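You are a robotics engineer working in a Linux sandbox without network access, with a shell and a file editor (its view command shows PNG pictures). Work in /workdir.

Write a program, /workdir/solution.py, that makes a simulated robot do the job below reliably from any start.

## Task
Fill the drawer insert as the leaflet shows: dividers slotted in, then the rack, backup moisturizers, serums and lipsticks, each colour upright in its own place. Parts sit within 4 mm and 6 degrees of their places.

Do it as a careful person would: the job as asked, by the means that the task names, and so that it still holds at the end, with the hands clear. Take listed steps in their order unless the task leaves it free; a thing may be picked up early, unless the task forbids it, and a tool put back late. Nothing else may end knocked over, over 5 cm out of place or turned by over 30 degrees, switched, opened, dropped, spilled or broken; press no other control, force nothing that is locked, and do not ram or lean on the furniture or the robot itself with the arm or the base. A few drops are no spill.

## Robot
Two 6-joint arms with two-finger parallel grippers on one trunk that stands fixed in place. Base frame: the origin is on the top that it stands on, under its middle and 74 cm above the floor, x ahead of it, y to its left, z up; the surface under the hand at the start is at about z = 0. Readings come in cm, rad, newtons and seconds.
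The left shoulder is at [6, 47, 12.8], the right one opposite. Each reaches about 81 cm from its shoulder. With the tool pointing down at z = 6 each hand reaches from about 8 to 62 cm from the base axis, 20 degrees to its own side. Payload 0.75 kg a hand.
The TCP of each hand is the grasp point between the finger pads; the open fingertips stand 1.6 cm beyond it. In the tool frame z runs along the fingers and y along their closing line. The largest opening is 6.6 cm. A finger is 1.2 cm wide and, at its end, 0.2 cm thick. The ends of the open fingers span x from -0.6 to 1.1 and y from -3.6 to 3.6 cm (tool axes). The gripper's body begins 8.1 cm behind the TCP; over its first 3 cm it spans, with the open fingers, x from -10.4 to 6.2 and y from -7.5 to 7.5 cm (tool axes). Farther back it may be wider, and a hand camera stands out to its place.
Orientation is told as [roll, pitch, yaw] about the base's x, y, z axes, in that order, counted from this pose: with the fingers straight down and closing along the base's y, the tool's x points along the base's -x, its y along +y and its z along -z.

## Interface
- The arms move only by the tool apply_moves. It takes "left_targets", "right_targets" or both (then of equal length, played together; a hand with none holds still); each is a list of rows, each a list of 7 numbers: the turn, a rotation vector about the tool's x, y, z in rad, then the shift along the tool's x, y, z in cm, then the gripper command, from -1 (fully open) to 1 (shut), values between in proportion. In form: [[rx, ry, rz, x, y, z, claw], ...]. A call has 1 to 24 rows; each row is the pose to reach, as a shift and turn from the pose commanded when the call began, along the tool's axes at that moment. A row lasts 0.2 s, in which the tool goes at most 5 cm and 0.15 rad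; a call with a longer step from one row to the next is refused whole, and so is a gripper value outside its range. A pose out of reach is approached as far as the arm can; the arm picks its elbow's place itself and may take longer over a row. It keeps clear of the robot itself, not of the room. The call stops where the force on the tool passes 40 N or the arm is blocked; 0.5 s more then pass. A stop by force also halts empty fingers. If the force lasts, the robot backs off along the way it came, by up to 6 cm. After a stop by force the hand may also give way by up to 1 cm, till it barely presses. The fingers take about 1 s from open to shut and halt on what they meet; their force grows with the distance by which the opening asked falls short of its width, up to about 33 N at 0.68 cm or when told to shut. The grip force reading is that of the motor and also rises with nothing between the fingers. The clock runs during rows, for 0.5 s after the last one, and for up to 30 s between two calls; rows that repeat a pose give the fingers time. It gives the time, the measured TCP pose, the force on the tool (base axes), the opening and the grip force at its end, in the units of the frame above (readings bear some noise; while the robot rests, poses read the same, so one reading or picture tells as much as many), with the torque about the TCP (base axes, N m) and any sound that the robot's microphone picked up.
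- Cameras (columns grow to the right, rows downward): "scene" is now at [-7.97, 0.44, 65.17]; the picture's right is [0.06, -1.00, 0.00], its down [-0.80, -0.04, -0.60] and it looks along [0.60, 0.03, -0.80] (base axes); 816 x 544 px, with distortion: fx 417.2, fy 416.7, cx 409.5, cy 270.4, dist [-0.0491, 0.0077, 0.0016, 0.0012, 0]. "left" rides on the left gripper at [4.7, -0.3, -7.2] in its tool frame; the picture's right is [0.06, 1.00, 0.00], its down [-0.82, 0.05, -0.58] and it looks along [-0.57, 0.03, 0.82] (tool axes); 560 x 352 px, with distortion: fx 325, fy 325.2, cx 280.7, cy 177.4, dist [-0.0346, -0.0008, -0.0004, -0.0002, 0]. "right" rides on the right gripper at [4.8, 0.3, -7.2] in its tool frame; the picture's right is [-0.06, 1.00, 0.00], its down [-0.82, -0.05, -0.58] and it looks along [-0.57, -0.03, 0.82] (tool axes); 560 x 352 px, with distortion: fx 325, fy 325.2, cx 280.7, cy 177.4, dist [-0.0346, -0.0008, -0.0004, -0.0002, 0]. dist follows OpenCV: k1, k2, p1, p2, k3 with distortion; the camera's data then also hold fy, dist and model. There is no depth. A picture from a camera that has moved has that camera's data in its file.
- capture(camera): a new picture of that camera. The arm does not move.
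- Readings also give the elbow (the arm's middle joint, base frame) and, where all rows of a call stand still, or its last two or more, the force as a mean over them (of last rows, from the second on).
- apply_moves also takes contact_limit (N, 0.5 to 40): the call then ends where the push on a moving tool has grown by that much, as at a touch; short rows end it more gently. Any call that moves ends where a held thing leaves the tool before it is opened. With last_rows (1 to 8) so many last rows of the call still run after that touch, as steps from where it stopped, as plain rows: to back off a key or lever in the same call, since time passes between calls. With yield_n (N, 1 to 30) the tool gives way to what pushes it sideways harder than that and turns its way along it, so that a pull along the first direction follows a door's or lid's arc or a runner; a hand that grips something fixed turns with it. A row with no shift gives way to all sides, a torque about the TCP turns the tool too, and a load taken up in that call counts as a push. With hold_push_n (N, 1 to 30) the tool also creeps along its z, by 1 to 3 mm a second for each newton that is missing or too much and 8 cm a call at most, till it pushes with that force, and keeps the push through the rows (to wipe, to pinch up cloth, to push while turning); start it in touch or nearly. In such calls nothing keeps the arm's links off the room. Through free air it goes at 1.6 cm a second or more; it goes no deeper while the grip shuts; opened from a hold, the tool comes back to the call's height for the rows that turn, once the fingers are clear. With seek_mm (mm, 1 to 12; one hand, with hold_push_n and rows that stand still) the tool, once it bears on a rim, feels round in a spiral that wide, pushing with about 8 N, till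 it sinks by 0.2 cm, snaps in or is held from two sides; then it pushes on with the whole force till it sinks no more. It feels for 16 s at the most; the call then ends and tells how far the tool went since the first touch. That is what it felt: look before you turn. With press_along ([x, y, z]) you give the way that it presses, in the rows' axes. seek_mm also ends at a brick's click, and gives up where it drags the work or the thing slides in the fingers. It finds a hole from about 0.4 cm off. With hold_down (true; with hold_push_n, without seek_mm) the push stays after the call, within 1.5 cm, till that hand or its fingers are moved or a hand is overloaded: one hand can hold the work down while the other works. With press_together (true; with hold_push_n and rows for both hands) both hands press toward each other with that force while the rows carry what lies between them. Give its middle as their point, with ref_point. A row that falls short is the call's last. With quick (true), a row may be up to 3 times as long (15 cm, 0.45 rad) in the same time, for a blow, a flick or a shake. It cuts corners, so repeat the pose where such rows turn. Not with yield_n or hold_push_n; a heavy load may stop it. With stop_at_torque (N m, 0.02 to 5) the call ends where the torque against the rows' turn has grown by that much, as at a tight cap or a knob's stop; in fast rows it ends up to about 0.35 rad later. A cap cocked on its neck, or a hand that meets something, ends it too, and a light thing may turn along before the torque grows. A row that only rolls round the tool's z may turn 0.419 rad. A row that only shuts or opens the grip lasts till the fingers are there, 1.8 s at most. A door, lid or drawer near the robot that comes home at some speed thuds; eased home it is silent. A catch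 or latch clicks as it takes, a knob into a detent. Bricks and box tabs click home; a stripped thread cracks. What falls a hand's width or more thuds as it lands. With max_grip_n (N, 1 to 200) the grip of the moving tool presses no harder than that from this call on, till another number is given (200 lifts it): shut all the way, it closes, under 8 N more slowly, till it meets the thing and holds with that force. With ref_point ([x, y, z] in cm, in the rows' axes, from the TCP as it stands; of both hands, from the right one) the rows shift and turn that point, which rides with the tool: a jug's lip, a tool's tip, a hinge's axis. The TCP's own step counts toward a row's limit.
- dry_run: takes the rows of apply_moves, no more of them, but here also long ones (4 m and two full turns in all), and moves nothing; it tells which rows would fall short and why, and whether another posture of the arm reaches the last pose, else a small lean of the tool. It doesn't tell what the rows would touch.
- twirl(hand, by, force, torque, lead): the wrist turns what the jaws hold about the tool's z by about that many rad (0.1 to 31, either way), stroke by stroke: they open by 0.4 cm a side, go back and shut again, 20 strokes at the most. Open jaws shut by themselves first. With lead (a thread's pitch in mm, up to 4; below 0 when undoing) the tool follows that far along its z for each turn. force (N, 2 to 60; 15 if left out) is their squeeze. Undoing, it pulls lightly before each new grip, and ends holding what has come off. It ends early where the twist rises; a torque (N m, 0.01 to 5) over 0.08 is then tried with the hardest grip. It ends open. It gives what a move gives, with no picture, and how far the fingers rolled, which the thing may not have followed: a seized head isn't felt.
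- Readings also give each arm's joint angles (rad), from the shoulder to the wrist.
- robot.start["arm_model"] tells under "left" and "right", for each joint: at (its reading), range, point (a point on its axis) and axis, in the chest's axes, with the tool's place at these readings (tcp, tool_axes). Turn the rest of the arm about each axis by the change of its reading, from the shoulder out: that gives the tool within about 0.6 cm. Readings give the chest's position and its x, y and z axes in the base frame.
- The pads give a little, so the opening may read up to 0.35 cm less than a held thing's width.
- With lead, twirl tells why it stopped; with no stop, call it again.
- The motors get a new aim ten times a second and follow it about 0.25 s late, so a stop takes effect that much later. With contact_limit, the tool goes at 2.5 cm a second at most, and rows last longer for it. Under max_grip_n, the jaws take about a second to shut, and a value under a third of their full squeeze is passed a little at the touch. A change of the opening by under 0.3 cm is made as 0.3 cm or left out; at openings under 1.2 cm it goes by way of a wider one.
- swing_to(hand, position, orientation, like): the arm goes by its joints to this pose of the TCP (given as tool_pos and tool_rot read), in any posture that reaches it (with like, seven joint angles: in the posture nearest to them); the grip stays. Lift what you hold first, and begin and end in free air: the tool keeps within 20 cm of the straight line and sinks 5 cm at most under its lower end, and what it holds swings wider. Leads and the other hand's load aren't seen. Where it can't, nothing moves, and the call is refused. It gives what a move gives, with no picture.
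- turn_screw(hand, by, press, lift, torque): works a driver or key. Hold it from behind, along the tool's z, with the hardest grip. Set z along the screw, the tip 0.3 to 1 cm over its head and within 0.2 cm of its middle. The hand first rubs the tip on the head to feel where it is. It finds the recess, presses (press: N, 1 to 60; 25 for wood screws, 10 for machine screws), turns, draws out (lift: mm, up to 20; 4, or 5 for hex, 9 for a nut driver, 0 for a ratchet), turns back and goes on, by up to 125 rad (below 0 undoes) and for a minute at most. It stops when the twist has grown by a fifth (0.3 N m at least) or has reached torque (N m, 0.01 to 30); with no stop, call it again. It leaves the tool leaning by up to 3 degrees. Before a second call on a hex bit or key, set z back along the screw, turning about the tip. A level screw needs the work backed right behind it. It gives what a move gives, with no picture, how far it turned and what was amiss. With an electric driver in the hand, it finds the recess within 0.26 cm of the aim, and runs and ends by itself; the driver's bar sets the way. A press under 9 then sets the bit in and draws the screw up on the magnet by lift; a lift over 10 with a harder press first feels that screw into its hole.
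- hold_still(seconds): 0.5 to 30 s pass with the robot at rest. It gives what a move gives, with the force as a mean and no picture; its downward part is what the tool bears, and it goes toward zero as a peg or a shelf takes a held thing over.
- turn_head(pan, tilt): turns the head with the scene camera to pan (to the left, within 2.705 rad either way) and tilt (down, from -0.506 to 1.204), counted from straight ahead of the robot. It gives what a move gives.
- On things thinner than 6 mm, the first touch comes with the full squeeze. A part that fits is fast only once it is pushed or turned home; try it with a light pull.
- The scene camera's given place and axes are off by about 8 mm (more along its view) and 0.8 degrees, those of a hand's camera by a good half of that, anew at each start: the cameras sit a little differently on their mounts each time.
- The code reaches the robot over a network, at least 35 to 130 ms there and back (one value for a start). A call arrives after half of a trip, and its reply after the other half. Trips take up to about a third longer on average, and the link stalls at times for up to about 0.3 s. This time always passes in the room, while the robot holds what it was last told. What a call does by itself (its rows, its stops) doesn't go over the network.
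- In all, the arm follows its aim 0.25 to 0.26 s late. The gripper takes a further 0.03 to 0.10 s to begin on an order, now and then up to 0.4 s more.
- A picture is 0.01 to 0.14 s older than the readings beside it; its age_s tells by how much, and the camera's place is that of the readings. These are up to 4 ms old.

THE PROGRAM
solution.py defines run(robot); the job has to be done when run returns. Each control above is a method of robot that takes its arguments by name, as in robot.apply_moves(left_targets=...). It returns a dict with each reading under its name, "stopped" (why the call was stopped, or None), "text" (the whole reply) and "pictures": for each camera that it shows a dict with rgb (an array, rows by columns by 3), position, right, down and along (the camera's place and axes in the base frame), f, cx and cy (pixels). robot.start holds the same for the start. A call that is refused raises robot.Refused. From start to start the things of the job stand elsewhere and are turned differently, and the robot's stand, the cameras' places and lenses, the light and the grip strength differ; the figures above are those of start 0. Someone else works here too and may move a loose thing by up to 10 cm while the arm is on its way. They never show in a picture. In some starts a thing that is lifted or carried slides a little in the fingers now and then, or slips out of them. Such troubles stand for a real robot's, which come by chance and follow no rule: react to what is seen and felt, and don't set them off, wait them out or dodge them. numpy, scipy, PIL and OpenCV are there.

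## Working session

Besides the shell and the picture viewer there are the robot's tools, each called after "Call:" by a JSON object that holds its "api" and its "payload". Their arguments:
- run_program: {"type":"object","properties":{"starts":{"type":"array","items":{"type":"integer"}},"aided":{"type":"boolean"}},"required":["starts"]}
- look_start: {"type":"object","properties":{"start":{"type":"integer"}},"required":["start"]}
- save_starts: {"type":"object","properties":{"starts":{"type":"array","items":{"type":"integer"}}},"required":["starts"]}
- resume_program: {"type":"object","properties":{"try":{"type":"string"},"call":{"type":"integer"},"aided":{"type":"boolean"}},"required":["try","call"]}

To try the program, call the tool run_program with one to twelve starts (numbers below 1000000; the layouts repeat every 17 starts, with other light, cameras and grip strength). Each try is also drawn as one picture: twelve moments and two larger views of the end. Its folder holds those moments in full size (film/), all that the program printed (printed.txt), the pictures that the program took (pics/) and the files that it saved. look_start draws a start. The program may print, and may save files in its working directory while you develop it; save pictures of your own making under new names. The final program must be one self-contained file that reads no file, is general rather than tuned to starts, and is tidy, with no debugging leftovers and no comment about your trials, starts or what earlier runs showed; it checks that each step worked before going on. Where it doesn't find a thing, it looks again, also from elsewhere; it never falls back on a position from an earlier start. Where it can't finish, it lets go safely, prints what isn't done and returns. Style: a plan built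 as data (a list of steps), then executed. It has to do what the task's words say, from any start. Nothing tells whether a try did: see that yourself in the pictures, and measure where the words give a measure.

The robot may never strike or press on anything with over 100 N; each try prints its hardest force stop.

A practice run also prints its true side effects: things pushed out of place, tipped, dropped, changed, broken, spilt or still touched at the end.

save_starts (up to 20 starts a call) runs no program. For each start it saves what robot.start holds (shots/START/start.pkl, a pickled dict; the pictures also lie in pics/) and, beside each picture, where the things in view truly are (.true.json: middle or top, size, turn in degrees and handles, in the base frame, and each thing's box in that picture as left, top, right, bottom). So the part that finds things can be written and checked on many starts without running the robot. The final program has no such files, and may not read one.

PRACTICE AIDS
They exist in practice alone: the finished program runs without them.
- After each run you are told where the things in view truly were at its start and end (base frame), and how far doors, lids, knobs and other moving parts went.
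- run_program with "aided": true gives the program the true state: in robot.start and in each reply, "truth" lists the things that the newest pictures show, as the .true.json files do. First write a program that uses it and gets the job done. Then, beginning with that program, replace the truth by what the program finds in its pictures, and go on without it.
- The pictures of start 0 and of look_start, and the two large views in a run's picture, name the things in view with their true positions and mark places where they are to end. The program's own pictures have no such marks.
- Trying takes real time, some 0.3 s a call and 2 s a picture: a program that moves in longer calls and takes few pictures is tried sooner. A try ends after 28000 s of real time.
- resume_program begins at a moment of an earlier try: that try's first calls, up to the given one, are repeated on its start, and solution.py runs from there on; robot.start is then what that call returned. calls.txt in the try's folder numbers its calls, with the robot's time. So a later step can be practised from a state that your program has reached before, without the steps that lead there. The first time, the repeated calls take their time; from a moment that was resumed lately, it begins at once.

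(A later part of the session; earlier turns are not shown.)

```bash
cd /workdir && cat src/g_arm.py src/h_world.py
```

```text
# ----------------------------------------------------------------------------
# Moving an arm
# ----------------------------------------------------------------------------

FOOT_DOUBT = spread((0.55, 0.3, 0.15), (0.003, 0.005, 0.007))
JOINT_DOUBT = spread((0.009, 0.007, 0.006), (0.04, 0.03, 0.045))
FLEX_DOUBT = spread(0.1, 0.004)
FLEX_REACH = 1.0
MOUNT_DOUBT = spread((0.35, 0.35, 0.45), 0.006)

# Friction: how far a joint's aim has to lead it, upward and downward.
LEAD_UP = np.array([0.003, 0.006, 0.008, 0.002, 0.004, 0.003])
LEAD_DOWN = np.array([-0.003, -0.02, -0.006, -0.002, -0.005, -0.003])
LEAD_REST = (LEAD_UP + LEAD_DOWN) / 2
STILL = 0.002
# Coming from here, each joint has taken up its friction in the way that it does on the way down.
RUN_UP = np.array([0.01, -0.035, -0.02, 0.01, 0.055, 0.012])
ROWS_PER_CALL, ROW_SHIFT, ROW_TURN = 24, 4.0, 0.12
WRIGGLES = 4.5


class Trouble(Exception):
    """Something didn't go as planned; the step may be tried again."""


class OutOfReach(Trouble):
    """The arm can't take up a pose."""


class Arm:
    def __init__(self, robot, beliefs, side):
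        self.robot, self.side, self.sign = robot, side, np.sign(SHOULDERS[side][1])
        self.joints = Joints(Frame(beliefs, None, pose(SHOULDERS[side]), FOOT_DOUBT), side, JOINT_DOUBT)
        self.tool = Frame(beliefs, self.joints, doubt=FLEX_DOUBT)
        mount = inverse(read_pose(robot.start, side)) @ told_pose(robot.start['pictures'][side])
        self.camera = Frame(beliefs, self.tool, mount, MOUNT_DOUBT)
        self.fingers = {s: Frame(beliefs, self.tool, shape=shape) for s, shape in FINGERS.items()}
        self.read(robot.start)
        self.aim, self.sag, self.claw, self.load = self.q, np.zeros(6), -1.0, None

    @property
    def q(self):
        return self.joints.q

    def read(self, reply):
        for frame in self.camera.beliefs.frames:
            if frame.parent is self.camera:
                frame.attach(None)
        q = backward(self.side, read_pose(reply, self.side))
        kept = np.exp(-norm(q - self.q) / FLEX_REACH)
        self.tool.local = nudged(pose(), kept * offset(self.tool.local, pose()))
        self.tool.fade(kept, FLEX_DOUBT)
        self.joints.q = q
        self.gap, self.force = reply[self.side + '_finger_gap'], np.array(reply[self.side + '_ft_force'])
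        for s, finger in self.fingers.items():
            finger.local = finger_pose(s, self.gap)

    def tool_at(self, q):
        """Where the tool truly is at these joint readings."""
        return self.joints.at(q) @ self.tool.local

    def solve(self, T):
        """The joint readings at which the tool truly is at T."""
        return self.joints.solve(T @ inverse(self.tool.local))

    def parts(self, q=None, gap=None):
        q = self.q if q is None else q
        return arm_parts(self.side, q + self.joints.local, self.tool_at(q), self.gap if gap is None else gap)

    def skin(self, q, gap=None, whole=False):
        """Points on the hand and the forearm, or on the whole arm."""
        upper, fore, _ = links(self.side, q + self.joints.local)
        parts = [apply(self.tool_at(q), hand_skin(self.gap if gap is None else gap)), apply(fore, LIMBS[1].skin(2.0))]
        return np.concatenate(parts + [apply(upper, LIMBS[0].skin(2.0))] * whole)

    def _row(self, start, aim):
        T = inverse(forward(self.side, start)) @ forward(self.side, aim)
        return np.r_[rot_log(T[:3, :3]), T[:3, 3], self.claw].tolist()

    def _send(self, aims):
        """Plays joint aims as rows, in as few calls as the limits allow."""
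        aims = list(aims)
        while aims:
            start, rows = self.aim, []
            while aims and len(rows) < ROWS_PER_CALL and (not rows or norm(rows[-1][:3]) < 2.2):
                step = offset(forward(self.side, aims[0]), forward(self.side, self.aim))
                share = 1 / np.ceil(max(norm(step[:3]) / ROW_SHIFT, norm(step[3:]) / ROW_TURN, 1))
                self.aim = aims.pop(0) if share == 1 else self.aim + share * (aims[0] - self.aim)
                rows.append(self._row(start, self.aim))
            try:
                reply = self.robot.apply_moves(**{self.side + '_targets': rows})
            except self.robot.Refused as refusal:
                self.aim = start
                raise Trouble(f'a move of the {self.side} arm was refused: {refusal}')
            self.read(reply)
            note('move', self.side, len(rows), self.aim, self.q, self.gap, self.force, reply['stopped'], reply['text'])  #DBG
            if reply['stopped']:
                self.aim = self.q
                raise Trouble(f'the {self.side} arm was stopped: {reply["stopped"]}')
            if 'out of reach' in reply['text']:
                self.aim = self.q + LEAD_REST
                raise OutOfReach(f'the {self.side} arm fell short')

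    def can_follow(self, path):
        """Asks the robot whether the arm gets along a path without meeting the robot's own body."""
        some = np.linspace(0, len(path) - 1, min(len(path), ROWS_PER_CALL)).round().astype(int)
        try:
            reply = self.robot.dry_run(**{self.side + '_targets': [self._row(self.aim, path[k]) for k in some]})
        except self.robot.Refused:
            return True
        note('DRY', self.side, reply['text'][:300].replace('\n', ' '))  #DBG
        return 'would fall short' not in reply['text']

    def follow(self, path):
        """Follows a path of joint readings, with the aims leading by the joints' friction and sag."""
        aims, anchor, lead = [], self.q.copy(), LEAD_REST.copy()
        for q in path:
            change = q - anchor
            pull = np.clip(change / STILL, -1, 1)
            moving = np.abs(pull) == 1
            lead = np.where(moving | (np.abs(lead - LEAD_REST) < (LEAD_UP - LEAD_REST) * 0.999),
                            LEAD_REST + pull * (LEAD_UP - LEAD_REST), lead)
            anchor = np.where(moving, q, anchor)
            aims.append(q + lead + self.sag)
        self._send(aims)

    def approach(self, T, learn):
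        """Comes down to a pose in free air, always in the same way; a share of the miss is put down to sag."""
        q = self.solve(T)
        self.follow(self.sweep(q + RUN_UP) + [q + share * RUN_UP for share in (1.0, 0.7, 0.45, 0.25, 0.1, 0.0)])
        self.sag = np.clip(self.sag + learn * (q - self.q), -0.03, 0.03)

    def line(self, T, pace):
        """A straight, eased path of the tool, at about pace cm a row."""
        start = self.tool.T
        step = offset(T, start)
        count = int(np.ceil(max(norm(step[:3]), 25 * norm(step[3:])) / pace + 0.5))
        return [self.solve(nudged(start, step * t)) for t in eased(count)]

    def wriggle(self, T, radius):
        """A slow path of the tool that winds around the straight one."""
        start, t = self.tool.T, np.arange(1, ROWS_PER_CALL + 1) / ROWS_PER_CALL
        turn, width = 2 * np.pi * WRIGGLES * t, radius * np.clip(np.minimum(8 * t, 7 - 8 * t), 0, 1)
        asides = np.c_[np.cos(turn), np.sin(turn), 0 * t] * width[:, None]
        return [self.solve(shifted(nudged(start, offset(T, start) * min(1.1 * share, 1)), aside)) for share, aside in zip(t, asides)]

    def sweep(self, q, start=None):
        """An eased path by the joints."""
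        start = self.q if start is None else start
        poses = [forward(self.side, start + t * (q - start)) for t in np.linspace(0, 1, 7)]
        steps = np.array([offset(b, a) for a, b in zip(poses, poses[1:])])
        length = np.sum(np.maximum(np.linalg.norm(steps[:, :3], axis=1) / ROW_SHIFT, np.linalg.norm(steps[:, 3:], axis=1) / ROW_TURN))
        return [start + t * (q - start) for t in eased(int(1.15 * length + 2.5))]

    def lift(self, rise):
        self.follow(self.line(shifted(self.tool.T, rise * UP), 1.0))

    def set_gap(self, gap):
        self.claw = float(np.clip(1 - 2 * gap / FULL_GAP, -1, 1))
        self._send([self.aim] * 2)


def eased(count):
    """Shares of a way, in steps that grow at first and shrink at last."""
    speed = np.minimum(np.minimum(np.arange(count) + 1, count - np.arange(count)), 3)
    return np.cumsum(speed) / speed.sum()


# ----------------------------------------------------------------------------
# The world as the robot believes it to be
# ----------------------------------------------------------------------------

HEAD_DOUBT = spread(0.9, 0.013)
SHOT_DOUBT = spread(0.025, 0.001)
SHOTS_KEPT = 20
# The support of a thing's edges below which it is taken not to be there, and above which it surely is.
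LEAST_SUPPORT, GOOD_SUPPORT = 0.33, 0.5

Match = namedtuple('Match', 'merit support count gain T beliefs')


class Thing(Frame):
    def __init__(self, beliefs, name, kind):
        super().__init__(beliefs, shape=KINDS[kind].build(name))
        self.name, self.kind, self.found, self.placed = name, kind, False, None
        self.doubted, self.least_support = False, LEAST_SUPPORT

    @property
    def middle(self):
        return apply(self.T, self.shape.middle)

    def put(self, T):
        """Takes another pose, with the same doubt."""
        self.local = squared(self.local @ inverse(self.T) @ T)


class World:
    def __init__(self, robot):
        self.robot, self.beliefs, self.random = robot, Beliefs(), np.random.default_rng(0)
        self.arms = {side: Arm(robot, self.beliefs, side) for side in SHOULDERS}
        self.things = {name: Thing(self.beliefs, name, kind) for name, kind in INVENTORY}
        self.mat, self.insert, self.rack = (self.things[name] for name in ('mat', 'insert', 'rack'))
        self.head, self.unexplored, self.room = Frame(self.beliefs), True, pose((36.0, 0.0, 0.0))
        self.shots, self.barred = [Frame(self.beliefs) for _ in range(SHOTS_KEPT)], []

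    def other(self, arm):
        return next(other for other in self.arms.values() if other is not arm)

    def known(self, without=()):
        return [thing for thing in self.things.values() if thing.found and thing not in without]

    def resting(self, without=()):
        return self.known([self.mat, *without, *(arm.load for arm in self.arms.values())])

    def of_kind(self, kind):
        return [thing for thing in self.things.values() if thing.kind == kind]

    def skins(self, without=()):
        """Points all over the things that rest on the table or the mat."""
        return np.concatenate([apply(t.T, t.shape.skin(0.25)) for t in self.resting(without)] + [[(0.0, 0.0, -9.0)]])

    def ground(self, xy):
        """The height of the table, the mat or the insert's floor at these places."""
        level = np.zeros(len(xy))
        for thing, half, height in ((self.mat, MAT_HALF, MAT_HEIGHT), (self.insert, INNER, FLOOR)):
            if thing.found:
                T = thing.T
                level[np.all(np.abs((xy - T[:2, 3]) @ T[:2, :2]) < half, 1)] = T[2, 3] + height
        return level

    @property
    def wall(self):
        return self.room[1, 3] + WALL

    def fixtures(self):
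        return [Placed(shape, self.room) for shape in FURNITURE] + [Placed(shape, pose()) for shape in FEET]

    def aim_head(self, pan, tilt):
        self.robot.turn_head(pan=pan, tilt=tilt)
        self.robot.hold_still(seconds=0.5)
        self.head.reset(told_pose(self.robot.capture(camera='scene')['pictures']['scene']), HEAD_DOUBT)

    def look(self, *cameras):
        views = []
        for camera in cameras:
            picture = self.robot.capture(camera=camera)['pictures'][camera]
            note('PIC', camera, '-')  #DBG
            self.shots.append(self.shots.pop(0))
            self.shots[-1].reset(pose(), SHOT_DOUBT, self.arms[camera].camera if camera in self.arms else self.head)
            views.append(View(picture, self.shots[-1], camera, {side: (arm.q, arm.gap) for side, arm in self.arms.items()}))
        return views

    def scene(self, view, without=()):
        """The placed shapes that a view shows: the things first."""
        shapes = [Placed(thing.shape, thing.T) for thing in self.known(without)]
        shapes += [Placed(TABLE, self.room)] + self.fixtures()
        for side, (q, gap) in view.postures.items():
            arm = self.arms[side]
            tool = view.T @ inverse(arm.camera.local) if side == view.camera else arm.tool_at(q)
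            shapes += arm_parts(side, q + arm.joints.local, tool, gap)
        return shapes

    def fit(self, views, things, rounds=3, tries=1):
        """Fits things to views; of several tries the best is kept."""
        pairs, before, results = list(product(views, things)), self.beliefs.save(), []
        for seed in range(tries):
            self.beliefs.restore(before)
            fit = Fit(self.beliefs, pairs, self.scene, rounds, seed)
            results.append((fit.support()[0], fit, self.beliefs.save()))
        _, fit, after = max(results, key=lambda result: result[0])
        self.beliefs.restore(after)
        return fit

    def weigh(self, views, thing, others, guesses):
        """Fits a thing from each guess (pose, doubt) and keeps the first, unless another is clearly better.

        Returns the support of its edges."""
        before, results = self.beliefs.save(), []
        for T, doubt in guesses:
            self.beliefs.restore(before)
            thing.put(T)
            thing.loosen(doubt)
            fit = self.fit(views, dict.fromkeys([thing, *others]))
            support, count = fit.support(thing)
            note('WATCH', thing.name, '/'.join('%.2f(%d)' % fit.support(thing, v) for v in views), 'all %.2f' % fit.support()[0], 'moved', norm(fit.moved))  #DBG
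            results.append(((support - 0.3 - 0.03 * bool(results)) * count, support, self.beliefs.save()))
        _, support, after = max(results, key=lambda result: result[0])
        self.beliefs.restore(after if support > 0.7 * LEAST_SUPPORT else before)
        return support

    def support(self, views, thing, step=3.0):
        """For points on a thing's visible edges, how well the views bear them out where the thing is believed to be."""
        each = [np.zeros(0)]
        for edges in (Edges(view, thing, self.scene(view), step) for view in views):
            if len(edges):
                edges.search(4)
                each.append(edges.support())
        return np.concatenate(each)

    def review(self, views):
        """Raises Trouble if a loose thing is in plain sight but not where it is believed to be."""
        for thing in self.resting():
            each = self.support(views, thing)
            if not thing.placed and len(each) >= 20 and each.mean() < thing.least_support:
                note('ASTRAY', thing.name, each.mean(), len(each))  #DBG
                thing.doubted, thing.least_support = True, 0.6 * each.mean()
        if any(thing.doubted for thing in self.things.values()):
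            raise Trouble('not in sight where it was: ' + ', '.join(t.name for t in self.things.values() if t.doubted))

    def check_way_round(self, thing, views):
        """Turns a thing end for end, if its edges fit better so."""
        as_it_is, merits = thing.local, []
        choices = [as_it_is, as_it_is @ pose(R=rot_z(np.pi))]
        for thing.local in choices:
            merits.append(np.sum(self.support(views, thing, 1.0) - 0.45))
        note('SEARCH', 'WAY', thing.name, np.round(merits, 1))  #DBG
        thing.local = choices[int(np.argmax(merits))]

    def _rest_doubt(self, thing, T, propped):
        """How far a thing may be from a guess: if it lies level, or if it is propped up."""
        corners, size = apply(T, thing.shape.skin(2.0))[:, :2], thing.shape.radius
        yaw, tilt = min(0.25, 0.8 / size), min(0.25, 0.4 * (1 + propped) / size)
        if propped or thing is self.insert or np.ptp(self.ground(np.r_[corners + 0.4, corners - 0.4])) > 0.1:
            doubt = spread(0.4, (tilt, tilt, yaw))
        else:
            doubt = spread((0.4, 0.4, 0.03), (0.004, 0.004, yaw))
        if thing.kind == 'rack' and not propped:
            doubt[:3, :3] += np.outer(T[:3, 0], T[:3, 0]) * (0.3 * HOLE_PITCH) ** 2
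        return doubt

    def fit_mat(self, views, T):
        """The mat's edges are rounded, so they aren't allowed to correct the cameras."""
        before, self.mat.found = self.beliefs.save(), True
        self.mat.reset(T, spread((0.8, 2.5, 0.0), (0.0, 0.0, 0.02)))
        support = self.fit(views, [self.mat], 4).support()[0]
        T = self.mat.T
        self.beliefs.restore(before)
        self.mat.reset(T, spread(0.0, 0.0))
        self.mat.found, self.room = support > 0.15, pose(T[:3, 3])
        note('SEARCH', 'mat', T[:2, 3], support)  #DBG

    def _search_holder(self, holder, views, evidences):
        """A holder is easiest to find together with its dividers."""
        bare, holder.shape = holder.shape, holder_shape(HOLDERS[holder.kind], filled=True)
        self._search(holder, views, evidences)
        holder.shape = bare

    def _free_slots(self, thing):
        slots = [self.things[name].T @ pose((0, y, 0)) for name, holder in HOLDERS.items()
                 if holder.holds == thing.kind and self.things[name].found for y in holder.slots]
        return [T for T in slots if all(norm(other.T[:3, 3] - T[:3, 3]) > 1.5 for other in self.of_kind(thing.kind) if other.found)]

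    def _search(self, thing, views, evidences):
        """Looks for one thing. Of the likely poses, the one whose colours and edges fit best is taken."""
        search = Search(thing.shape, KINDS[thing.kind], evidences, self.ground, self.random)
        before, results, taken = self.beliefs.save(), [], cKDTree(self.skins([thing]))

        def attempt(T, propped=False, expected=False):
            self.beliefs.restore(before)
            doubt = self._rest_doubt(thing, T, propped)
            thing.reset(T, doubt)
            support, count = self.fit(views, [thing]).support()
            thing.unpin(T, doubt)
            gain, area = search.score(thing.T)
            if np.mean(taken.query(apply(thing.T, thing.shape.skin(1.0)), distance_upper_bound=0.4)[0] < 0.4) > 0.4:
                support = gain = 0.0
            elif expected and norm(offset(thing.T, T)[:3]) < 0.8:
                gain = max(gain, 0.2 * area)
            merit = 0.3 * gain + (support - 0.3) * count * np.clip(0.4 + 3 * gain / max(area, 1.0), 0.0, 1.0)
            note('ATTEMPT', thing.name, apply(T, thing.shape.middle), thing.middle, thing.T[2, 2], heading(thing.T[:3, 0] + thing.T[:3, 2]), support, count, gain)  #DBG
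            results.append(Match(merit - propped * (0.04 * abs(merit) + 6), support, count, gain / max(area, 1.0), thing.T, self.beliefs.save()))
            results.sort(key=lambda match: -match.merit)

        least = 0.5 * search.score(search.poses[0])[0]
        thing.found = True
        for T in self._free_slots(thing):
            attempt(T, expected=True)
        for T in search.poses[:1] + [T for T in search.poses[1:4] if search.score(T)[0] >= least]:
            attempt(T)
        for T in search.twins(results[0].T):
            attempt(T)
        if results[0].support < 0.55 and thing is not self.insert:
            attempt(results[0].T, propped=True)
        best = results[0]
        thing.found = best.count >= 12 and best.gain > 0.02 and best.support + 0.25 * min(best.gain, 1.0) > 0.6
        thing.doubted = thing.found and best.support < GOOD_SUPPORT
        self.beliefs.restore(best.beliefs if thing.found else before)
        note('SEARCH', thing.name, thing.found, thing.middle, f'tilt {np.degrees(angle_between(thing.T[:3, 2], UP)):.0f} sup {best.support:.2f} n {best.count} gain {best.gain:.2f}', np.round([r[0] for r in results]))  #DBG

    def find(self, things, views):
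        """Looks for things all over the table. Returns those that weren't found."""
        for thing in things:
            thing.found, thing.placed, thing.least_support = False, None, LEAST_SUPPORT
        evidences = None
        for thing in things:
            evidences = evidences or [Evidence(view, self.scene(view)) for view in views]
            if thing is self.mat:
                self.fit_mat(views, Search(thing.shape, KINDS['mat'], evidences, self.ground, self.random).poses[0])
            elif thing.kind in HOLDERS:
                self._search_holder(thing, views, evidences)
            else:
                self._search(thing, views, evidences)
            if thing in (self.mat, self.insert):
                evidences = None
            elif thing.found:
                for evidence in evidences:
                    evidence.add(Placed(thing.shape, thing.T))
        return [thing for thing in things if not thing.found]
```

```bash
cd /workdir && cat src/i_motion.py src/j_survey.py src/k_a_places.py
```

```text
# ----------------------------------------------------------------------------
# Getting about without touching anything
# ----------------------------------------------------------------------------

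TALLEST = 11.0
ARM_GAP = 3.5
WRIST_REACH = 59.3
ELBOW_ROOM = 5.0


class Obstacles:
    """Distances from points to the things that stand around. Where one is missing, it may be anywhere."""

    def __init__(self, world, without=()):
        points = world.skins(without)
        self.world, self.tree, self.top = world, cKDTree(points), points[:, 2].max()
        self.fixed = cKDTree(np.concatenate([apply(T, shape.skin(1.0)) for shape, T in world.fixtures()]))

    def clearance(self, points, most=2.5):
        near = points[points[:, 2] < self.top + most]
        return min(self.tree.query(near, distance_upper_bound=most)[0].min(initial=most),
                   self.fixture_clearance(points, most + 0.3) - 0.3, self.world.wall - points[:, 1].max())

    def fixture_clearance(self, points, most):
        return float(min(most, self.fixed.query(points, distance_upper_bound=most)[0].min()))

    def headroom(self, points):
        """How far the points are above the ground, or above all that may stand there unseen."""
        if self.world.unexplored:
            return float(points[:, 2].min() - TALLEST)
        low = points[points[:, 2] < points[:, 2].min() + 2.0]
        return float(np.min(low[:, 2] - self.world.ground(low[:, :2])))


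def elbow_excess(world, arm, q):
    """By how much the upper arm leans back too far towards the wall."""
    room = world.wall - ELBOW_ROOM - SHOULDERS[arm.side][1]
    return max(0.0, -np.arcsin(min(1.0, room / (UPPER_ARM[2] * max(-np.sin(q[0]), 0.01)))) - q[1])


def off_wall(world, arm, q):
    return q + elbow_excess(world, arm, q) * np.array([0, 1, -1, 0, 0, 0])


def reachable(world, arm, q, margin=0.03):
    return leeway(q) > margin and q[2] < 2.8 and not elbow_excess(world, arm, q)


def raised(arm, q, rise):
    """The joints for the tool that much higher; it gives way towards the shoulder where the reach ends."""
    T = shifted(arm.tool_at(q), rise * UP)
    w = T[:3, 3] - WRIST * T[:3, 2] - SHOULDERS[arm.side]
    reach = max(WRIST_REACH, norm(w - rise * UP))
    excess = max(0.0, np.hypot(w[0], w[1]) - np.sqrt(max(reach ** 2 - w[2] ** 2, 1.0)))
    return np.clip(arm.solve(shifted(T, -excess * unit(w * [1, 1, 0]))), JOINT_LOW, JOINT_HIGH)


def moving_points(arm, q, whole=False):
    """Points on the arm and on what it holds."""
    points = [arm.skin(q, whole=whole)]
    if arm.load is not None:
        points.append(apply(arm.tool_at(q) @ arm.load.local, arm.load.shape.skin(0.6)))
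    return np.concatenate(points)


class Sweep:
    """The room that an arm takes up at some joint readings."""

    def __init__(self, arm, qs):
        self.tree = cKDTree(np.concatenate([moving_points(arm, q, whole=True)[::2] for q in qs]))

    def distance(self, arm, qs):
        """How near the other arm comes to it along a path."""
        return min(self.tree.query(moving_points(arm, q, whole=True)[::3], distance_upper_bound=8.0)[0].min() for q in qs)


def route(world, arm, goal):
    """The lowest clear path to these joints: straight up, across by the joints, and straight down."""
    obstacles = Obstacles(world)

    def room(q):
        points = moving_points(arm, q)
        return min(obstacles.clearance(points), obstacles.headroom(points))

    def climb(q, level):
        rise = level - moving_points(arm, q)[:, 2].min()
        return [q] + [off_wall(world, arm, raised(arm, q, rise * t)) for t in eased(int(rise / 3.0 + 2.0)) if rise > 0.5]

    for level in (0.0, 5.0, 7.5) * (arm.load is not None) + (TALLEST, 13.5, 16.0, 20.0, 25.0, 31.0):
        up, down = climb(arm.q, level), climb(goal, level)
        across = [up[-1]] + [off_wall(world, arm, q) for q in arm.sweep(down[-1], up[-1])]
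        probes = [(a + b) / 2 for a, b in zip(across, across[1:])] + across
        if all(room(q) > 1.8 for q in probes) and all(room(q) > min(room(way[0]) - 0.2, 1.0) for way in (up, down) for q in way):
            return up[1:] + (across if len(up) > 1 else across[1:]) + (down[::-1] if len(down) > 1 else [])
    raise Trouble(f'no clear way for the {arm.side} arm')


def travel(world, arm, goal, ahead=()):
    """Takes an arm to these joints. The other one first makes way for that, and for the joints that lie ahead."""
    path = route(world, arm, goal)
    other = world.other(arm)
    if Sweep(other, [other.q]).distance(arm, path + list(ahead)) < ARM_GAP:
        rest(world, other)
    if Sweep(other, [other.q]).distance(arm, path + list(ahead)) < 0.5 * ARM_GAP:
        raise Trouble('the arms are in the way of each other')
    if not arm.can_follow(path + list(ahead)):
        raise OutOfReach(f'the {arm.side} arm has no room to get there')
    arm.sag = 0.5 * arm.sag
    arm.follow(path)


def outward(arm, p, lean=0.0, turn=0.0):
    """A tool pose that faces away from the shoulder, with the fingers leaning outward."""
    return pose(p, rot_z(heading(p - SHOULDERS[arm.side]) + turn) @ rot_y(-lean) @ TOOL_DOWN)


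def rest_joints(arm):
    return backward(arm.side, outward(arm, SHOULDERS[arm.side] * [1.0, 0.9, 0.0] + [17.0, 0.0, 28.0]))


def rest(world, arm):
    if norm(arm.q - rest_joints(arm)) > 0.2:
        arm.follow(route(world, arm, rest_joints(arm)))


def viewpoints(world, arm, target, distance, tilt, turn):
    """Joints at which the hand's camera looks at a point, about so far tilted from straight down."""
    obstacles, target = Obstacles(world), np.asarray(target, float)
    for more, share in product((0.0, 0.15, 0.3), (1.0, 0.6)):
        R = outward(arm, target, tilt + more - angle_between(arm.camera.local[:3, 2], UP), turn * share)[:3, :3]
        camera = pose(R=R) @ arm.camera.local
        for reach in distance * np.array([1.0, 1.1, 0.9, 1.2, 1.35]):
            q = arm.solve(pose(target - reach * camera[:3, 2] - camera[:3, 3], R))
            if reachable(world, arm, q, 0.05):
                points = arm.skin(q)
                if obstacles.headroom(points) > 2.0 and obstacles.clearance(points, 4.0) >= 4.0:
                    yield q
# ----------------------------------------------------------------------------
# Getting to know the arms and the table
# ----------------------------------------------------------------------------

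HEAD_TILT = 0.95
LANDMARKS = ('mat', 'insert', 'rack', 'long holder', 'long divider')

# Views for the left arm, mirrored for the right one: (distance, tilt, turn) and (x, y) of what is looked at.
INSERT_VIEWS = ((32.0, 0.6, 0.0), (32.0, 0.7, 0.7), (34.0, 0.85, -0.5))
TABLE_VIEWS = (((42.0, 22.0), (32.0, 0.6, -0.7)), ((36.0, 40.0), (36.0, 0.3, 0.3)), ((20.0, 14.0), (36.0, 0.5, 0.0)))
FURTHER_VIEWS = (((40.0, 46.0), (30.0, 0.25, -0.8)), ((26.0, 30.0), (30.0, 0.2, 1.0)), ((14.0, 24.0), (30.0, 0.3, 0.0)),
                 ((46.0, 14.0), (30.0, 0.3, 0.3)))
CLOSE_VIEWS = ((24.0, 0.3, 0.6), (26.0, 0.6, -0.6))


def nearby(world, thing):
    return [t for t in world.known([world.mat]) if norm(t.middle - thing.middle) < 4.0 + t.shape.radius]


def look_from(world, arm, target, how):
    """Takes a picture of a point with the hand's camera, if the arm can."""
    distance, tilt, turn = how
    for q in islice(viewpoints(world, arm, target, distance, tilt, turn * arm.sign), 3):
        try:
            travel(world, arm, q)
        except OutOfReach:
            continue
        return world.look(arm.side)
    return []


def look_around(world, arm, stations):
    views = []
    for (x, y), how in stations:
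        views += look_from(world, arm, (x, y * arm.sign, 2.0), how)
    rest(world, arm)
    return views


def free_arms(world):
    return [arm for arm in world.arms.values() if arm.load is None]


def look_closely(world, point):
    """Pictures of a point from several sides, by the nearest free hand that can take them."""
    for arm in sorted(free_arms(world), key=lambda arm: norm(SHOULDERS[arm.side] - point)):
        views = [view for how in CLOSE_VIEWS for view in look_from(world, arm, point, how)]
        if views:
            return views
    return []


def look_over(world):
    """A picture from the head with both arms out of the way."""
    for arm in world.arms.values():
        rest(world, arm)
    return world.look('scene')


def confirm(world, thing, views):
    """Fits a thing to close views. Tells whether it is about where it was believed to be."""
    guesses = [(thing.T, spread(0.15, 0.01)), (thing.T, spread((0.6, 0.6, 0.2), min(0.1, 0.6 / thing.shape.radius)))]
    there = world.weigh(views, thing, nearby(world, thing), guesses) > GOOD_SUPPORT
    if there and KINDS[thing.kind].turns == 1 and not thing.placed:
        world.check_way_round(thing, views)
    return there


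def search(world, thing):
    """Looks for a thing: where it was, then where the head seems to see it, and then all around."""
    views = look_closely(world, thing.middle) if thing.found else []
    if not (views and confirm(world, thing, views)):
        world.unexplored, thing.found = True, False
        for stations in ((), TABLE_VIEWS, FURTHER_VIEWS):
            around = [view for arm in free_arms(world) for view in look_around(world, arm, stations)] + look_over(world)
            if not world.find([thing], around if stations else views + around):
                close = look_closely(world, thing.middle)
                if confirm(world, thing, close + around[-1:]) or not world.find([thing], close + around):
                    break
        world.unexplored = not thing.found
    thing.doubted = False


def calibrate(world, arm):
    """Learns where the camera sits on the hand from the fingers, and where the arm truly is from the insert."""
    seen = []
    for how in INSERT_VIEWS:
        views = look_from(world, arm, world.insert.middle + SHOULDERS[arm.side] * [0.0, 0.1, 0.0], how)
        if views and not seen:
            for gap in (4.3, 2.3, FULL_GAP):
                arm.set_gap(gap)
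                views = world.look(arm.side)
                fit = world.fit(views, arm.fingers.values())
                note('FINGERS', arm.side, fit.support())  #DBG
        if views:
            fit = world.fit(views, world.known([world.mat]), 4, 3 if seen else 12)
            note('SEARCH', 'CALIBRATE', arm.side, *fit.support(), norm(fit.moved), arm.joints.local)  #DBG
            seen += views
    return seen


def survey(world):
    for arm in world.arms.values():
        rest(world, arm)
    world.aim_head(0.0, HEAD_TILT)
    world.find([thing for thing in world.things.values() if thing.kind in LANDMARKS], world.look('scene'))
    close, views, world.rack.found = [], [], False
    for arm in world.arms.values():
        close += calibrate(world, arm)
        views += look_around(world, arm, TABLE_VIEWS)
    world.check_way_round(world.insert, close)
    views += world.look('scene')
    world.fit_mat(views, world.mat.T)
    world.find([thing for thing in world.things.values() if not thing.found], views)
    for thing in world.known():
        if thing.kind == 'short divider':
            world.fit(close, [thing])
            world.check_way_round(thing, close + views)
    checkpoint(world, 'survey')  #DBG
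    for thing in world.things.values():
        if thing.doubted or not thing.found:
            search(world, thing)
    world.unexplored = False
# ----------------------------------------------------------------------------
# Where the leaflet puts the parts
# ----------------------------------------------------------------------------

CELLS = (10.65, 3.55, -3.55, -10.65)
LONG_ROWS, SHORT_ROW, JAR_ROW, SERUM_ROW, RACK_ROW = (2.81, -3.18), 2.74, 6.25, -0.16, -6.85
ACROSS = rot_z(np.pi / 2)


class Place(namedtuple('Place', 'base seat entry')):
    """A thing's pose in the frame of a base, and the height above it at which the thing first meets walls."""

    def at(self, rise):
        return self.base.T @ shifted(self.seat, rise * UP)


def in_insert(world, x, y, R=None):
    return Place(world.insert, pose((x, y, FLOOR), R), RIM - FLOOR)


def in_rack(world, hole):
    return Place(world.rack, pose((hole * HOLE_PITCH, 0.0, HOLE_FLOOR)), RACK_HEIGHT - HOLE_FLOOR)


def in_holder(world, kind):
    """The slots for a divider: in both bars of its own holder, and for a short one also in either bar of the long holder."""
    places = []
    for name, holder in HOLDERS.items():
        if world.things[name].found and (kind == holder.holds or kind == 'short divider'):
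            middles = (0.0,) if kind == holder.holds else (holder.bars, -holder.bars)
            places += [Place(world.things[name], pose((x, y, 0.0), rot_z(yaw)), HOLDER_HEIGHT)
                       for x, y, yaw in product(middles, holder.slots, (0.0, np.pi)[:3 - KINDS[kind].turns])]
    return places


def on_mat(world, T):
    return Place(world.mat, inverse(world.mat.T) @ T, 0.0)


def is_free(world, thing, place):
    return cKDTree(world.skins([thing, place.base])).query(apply(place.at(0.0), thing.shape.skin(0.6)), distance_upper_bound=1.0)[0].min() > 0.6
```

```bash
cd /workdir && cat src/k_grasps.py src/l_a_watching.py
```

```text
# ----------------------------------------------------------------------------
# Choosing an arm and a grasp
# ----------------------------------------------------------------------------

# The thing's width, the opening to approach with, how far the tips pass a spot, the spots (x, z),
# and how far above its seat the thing is let go.
Grip = namedtuple('Grip', 'width opening depth spots drop')
GRIPS = {
    'long divider': Grip(2 * DIVIDER_HALF, 1.8, 0.7, [(-1.2, 1.6), (1.2, 1.6)], 0.0),
    'short divider': Grip(2 * DIVIDER_HALF, 1.8, 0.7, [(-2.6, 1.7), (-1.9, 1.7), (2.4, 1.7), (3.2, 1.7)], 0.0),
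    'rack': Grip(2 * RACK_HALF[1], 6.2, 0.6, [(0.0, 3.4), (0.0, 3.6)], 0.6),
    'jar': Grip(5.4, FULL_GAP, 0.7, [(0.0, 3.95), (0.0, 4.25)], 0.05),
    'serum': Grip(3.58, 5.0, 0.7, [(0.0, 4.1)], 0.0),
    'lipstick': Grip(1.84, 3.2, 0.35, [(0.0, 5.2)], 0.1),
}
# How far the fingers may lean from a thing's axis; round things may also be grasped lying.
LEANS = np.radians([0, 10, 20, 30, 38, 45])
ROUND_LEANS = np.r_[LEANS, np.radians([52, 60, 90, 110, 125])]
STEEPEST_LEAN = 1.06
ROUND_SPINS = 16
LIFT = 4.5
LEAST_CLEARANCE = 0.2
MOVE_COST = 4.0
BARRED_AROUND = np.array([2.0, 2.0, 2.0, 0.45, 0.45, 0.45])

# A hold is a grasp on a thing at one place. T is the thing's pose, turned to whichever of its like sides suits.
Hold = namedtuple('Hold', 'cost T')
Move = namedtuple('Move', 'cost arm grasp start place')
NO_MOVE = Move(np.inf, None, None, None, None)


@cache
def grasps(thing):
    """Poses of the tool in the thing's frame at which the thing stays clear of the palm."""
    grip, palm = GRIPS[thing.kind], cKDTree(PALM.skin(0.6))
    flips = (0.0, np.pi) if KINDS[thing.kind].turns == 1 else (0.0,)
    leans = LEANS if KINDS[thing.kind].turns else ROUND_LEANS
    poses = [pose((x, 0, z), rot_z(flip) @ rot_y(-lean) @ TOOL_DOWN) @ pose(grip.depth * UP - TIP[:3, 3])
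             for (x, z), lean, flip in product(grip.spots, np.r_[leans, -leans[1:]], flips)]
    return [G for G in poses if palm.query(apply(inverse(G), thing.shape.skin(0.6)))[0].min() > 0.8]


def like_poses(thing, T):
    """The poses that can't be told from this one. The first pose of a round thing has its y level."""
    turns = KINDS[thing.kind].turns
    if not turns and T[2, 2] < 0.99:
        T = T @ pose(R=rot_z(np.arctan2(T[2, 1], T[2, 0])))
    return [T @ pose(R=rot_z(a)) for a in np.linspace(0, 2 * np.pi, turns or ROUND_SPINS, endpoint=False)]


class Planner:
    """Finds the cheapest way to bring a thing to a goal, if need be by way of places where it is set down."""

    def __init__(self, world, thing, ignored=()):
        self.world, self.thing, self.obstacles = world, thing, Obstacles(world, [thing, *ignored])
        self.grip, self._holds = GRIPS[thing.kind], {}
        holders = [arm for arm in world.arms.values() if arm.load is thing]
        self.grasps, self.skin = [inverse(thing.local)] if holders else grasps(thing), hand_skin(self.grip.opening)
        self.keys = list(product(holders or world.arms.values(), range(len(self.grasps))))

    def strain(self, arm, tool):
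        """How awkward a pose is for an arm."""
        lean = angle_between(tool[:3, 2], -UP)
        if lean > STEEPEST_LEAN or abs(tool[2, 1]) > 0.3:
            return np.inf
        q, above = arm.solve(tool), arm.solve(shifted(tool, LIFT * UP))
        if not (reachable(self.world, arm, q, 0.08) and reachable(self.world, arm, above, 0.05)):
            return np.inf
        if any(other is arm and norm(offset(tool, T) / BARRED_AROUND) < 1 for other, T in self.world.barred):
            return np.inf
        return (lean / 0.6) ** 2 + 8 * max(0.0, 1.0 - above[2]) ** 2 + 8 * max(0.0, 0.3 - leeway(q)) ** 2 + 0.12 * (q[5] ** 2 + q[3] ** 2)

    def crowding(self, tool):
        """How near the open hand comes to anything else."""
        points = apply(tool, self.skin)
        low = points[points[:, 2] < 4.0]
        heights = np.r_[low[:, 2] - self.world.ground(low[:, :2]), 9.0]
        clearance = self.obstacles.clearance(points, 1.2)
        if min(clearance, heights.min()) < LEAST_CLEARANCE:
            return np.inf
        return 5 * (1.2 - clearance) ** 2 + 0.3 * (5.0 - self.obstacles.fixture_clearance(points[::4], 5.0)) ** 2

    def hold(self, T, key):
        if (T.tobytes(), key) not in self._holds:
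            arm, grasp = key[0], self.grasps[key[1]]
            best = Hold(np.inf, None)
            for strain, like in sorted(((self.strain(arm, like @ grasp), like) for like in like_poses(self.thing, T)), key=lambda x: x[0]):
                if strain >= best.cost:
                    break
                best = min(best, Hold(strain + self.crowding(like @ grasp), like), key=lambda hold: hold.cost)
            self._holds[T.tobytes(), key] = best
        return self._holds[T.tobytes(), key]

    def move(self, start, place):
        """The best way to do it with one grasp. A thing in hand has no start."""
        best, goal = NO_MOVE, place.at(self.grip.drop)
        for key in self.keys:
            there = self.hold(goal, key)
            if MOVE_COST + there.cost < best.cost:
                here = Hold(0.0, None) if start is None else self.hold(start, key)
                if MOVE_COST + here.cost + there.cost < best.cost:
                    turned = place._replace(seat=place.seat @ inverse(goal) @ there.T)
                    best = Move(MOVE_COST + here.cost + there.cost, key[0], self.grasps[key[1]], here.T, turned)
        return best

    def first_move(self, place):
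        """The first move of the cheapest way, with the cost of the whole way."""
        best, onward = self.move(self.thing.T, place), [(0.0, place)]
        for moves, group in enumerate(stops(self.world, self.thing), 2):
            if best.cost < moves * (MOVE_COST + 0.5):
                break
            group = [(min(cost + self.move(stop.at(0.0), then).cost for cost, then in onward), stop) for stop in group]
            for cost, stop in sorted(group, key=lambda pair: pair[0]):
                if cost + MOVE_COST < best.cost:
                    move = self.move(self.thing.T, stop)
                    best = cheapest([best, move._replace(cost=cost + move.cost)])
                    onward.append((cost, stop))
        note('MOVE', self.thing.name, best.cost, best.arm and (best.arm.side, best.grasp[:3, 3], best.place.at(0)[:3, 3]))  #DBG
        return best


def cheapest(moves):
    return min(moves, key=lambda move: move.cost, default=NO_MOVE)


def free_spots(world, thing, R, count, away_from=None):
    """Poses of a thing, turned so, at level places with room around them, where both arms reach."""
    grid = np.array(list(product(np.arange(13.0, 34.0, 1.5), np.arange(-25.0, 40.0, 1.5))))
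    outline = (thing.shape.skin(2.0) - thing.shape.middle) @ R.T
    outline[:, :2] += 0.8 * unit(outline[:, :2])
    points = (grid[:, None] + outline[:, :2]).reshape(-1, 2)
    levels = world.ground(points).reshape(len(grid), -1)
    others = np.concatenate([world.skins([thing])] + [apply(T, shape.skin(1.0)) for shape, T in world.fixtures()])
    room = cKDTree(others[:, :2]).query(points, distance_upper_bound=6.0)[0].reshape(len(grid), -1).min(1)
    merit = np.minimum(room, 5.0) - 0.08 * np.hypot(grid[:, 0] - 22.0, grid[:, 1])
    merit[(np.ptp(levels, axis=1) > 0.05) | (levels[:, 0] > 1.3 * MAT_HEIGHT) | (room < 0.7)] = -np.inf
    if away_from is not None:
        merit[np.linalg.norm(grid - away_from[:2], axis=1) < 12.0] = -np.inf
    for _ in range(count):
        best = int(np.argmax(merit))
        if merit[best] > -np.inf:
            yield pose(np.r_[grid[best], levels[best, 0] - outline[:, 2].min()], R) @ pose(-thing.shape.middle)
        merit[np.linalg.norm(grid - grid[best], axis=1) < 10.0] = -np.inf


def stops(world, thing, away_from=None):
    """Where a thing may be set down on its way: upright, and before that lying with its foot away from a shoulder."""
    if thing.kind.endswith('divider'):
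        yield [place for place in in_holder(world, thing.kind) if is_free(world, thing, place)]
    elif thing.kind == 'rack':
        yield [on_mat(world, T) for T in free_spots(world, thing, ACROSS, 2, away_from)]
    else:
        yield [on_mat(world, T) for T in free_spots(world, thing, np.eye(3), 3, away_from)]
        lying_down = KINDS[thing.kind].stances[1].R
        yield [on_mat(world, T) for shoulder in SHOULDERS.values()
               for T in free_spots(world, thing, rot_z(heading(shoulder - [22.0, 0.0, 0.0])) @ lying_down, 2, away_from)]
# ----------------------------------------------------------------------------
# Watching the work
# ----------------------------------------------------------------------------

STIRRED = spread((0.12, 0.12, 0.02), (0.002, 0.002, 0.008))
SLID = spread((0.06, 0.01, 0.06), (0.004, 0.015, 0.002))
SLIPPED = spread((0.4, 0.02, 0.6), (0.01, 0.12, 0.005))
WATCH_POSTS = list(product((27.0, 34.0), (0.5, 0.8, 1.1), (-1.2, -0.8, -0.4, 0.0, 0.4)))


def corners(thing):
    """The corners of a thing's underside, or two points of its axis if it is round."""
    if not KINDS[thing.kind].turns:
        return np.array([0 * UP, 0.5 * thing.shape.high[2] * UP])
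    return np.array(list(product(*zip(thing.shape.low[:2], thing.shape.high[:2]), [0.0])))


class Lookout:
    """Judges from where the other hand best sees a held thing against the base that it goes into."""

    def __init__(self, world, worker, tool, base):
        self.world, self.worker, self.watcher = world, worker, world.other(worker)
        self.held, self.base = Placed(worker.load.shape, tool @ worker.load.local), Placed(base.shape, base.T)
        self.scene = [Placed(t.shape, t.T) for t in world.known([worker.load])] + [self.held] + worker.parts(worker.solve(tool))
        self.known = np.linalg.inv(spread(0.3, 0.03)) + self._information(worker.side, tool @ worker.camera.local, self.scene)

    def _information(self, camera, T, scene):
        view, parts = View(self.world.robot.start['pictures'][camera], Placed(None, T)), []
        for placed in (self.held, self.base):
            J = Edges(view, placed, scene, 8.0).slopes()[0] @ lever(placed.T[:3, 3] - self.held.T[:3, 3])
            parts.append(J.T @ J * 30 / (30 + len(J)) + 1e-4 * np.eye(6))
        return parts[0] @ np.linalg.solve(sum(parts), parts[1])

    def doubt(self, q):
        """How uncertain the thing's corners are with the watcher at these joints."""
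        scene, camera = self.scene + self.watcher.parts(q), self.watcher.tool_at(q) @ self.watcher.camera.local
        cov = np.linalg.inv(self.known + self._information(self.watcher.side, camera, scene)
                            + self._information('scene', self.world.head.T, scene))
        levers = [lever(self.held.T[:3, :3] @ corner)[:3] for corner in corners(self.worker.load)]
        return np.sqrt(max(np.trace(L @ cov @ L.T) for L in levers))

    def take_post(self, corridor, enough):
        """Moves the watcher to a better post, clear of the worker's corridor, unless it sees well enough."""
        world, watcher, now = self.world, self.watcher, self.doubt(self.watcher.q)
        note('POST', 'now', now, enough)  #DBG
        if now < enough:
            return
        target, taken = apply(self.held.T, self.held.shape.middle), Sweep(self.worker, corridor)
        posts = [q for distance, tilt, turn in WATCH_POSTS
                 for q in islice(viewpoints(world, watcher, target, distance, tilt, turn * watcher.sign), 1)]
        posts = sorted(((self.doubt(q), q) for q in posts if taken.distance(watcher, [q]) > ARM_GAP), key=lambda post: post[0])
        note('POST', np.array([p[0] for p in posts]))  #DBG
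        for doubt, q in posts[:4]:
            if doubt < 0.85 * now:
                path = route(world, watcher, q)
                if Sweep(self.worker, [self.worker.q]).distance(watcher, path) > ARM_GAP:
                    return watcher.follow(path)
```

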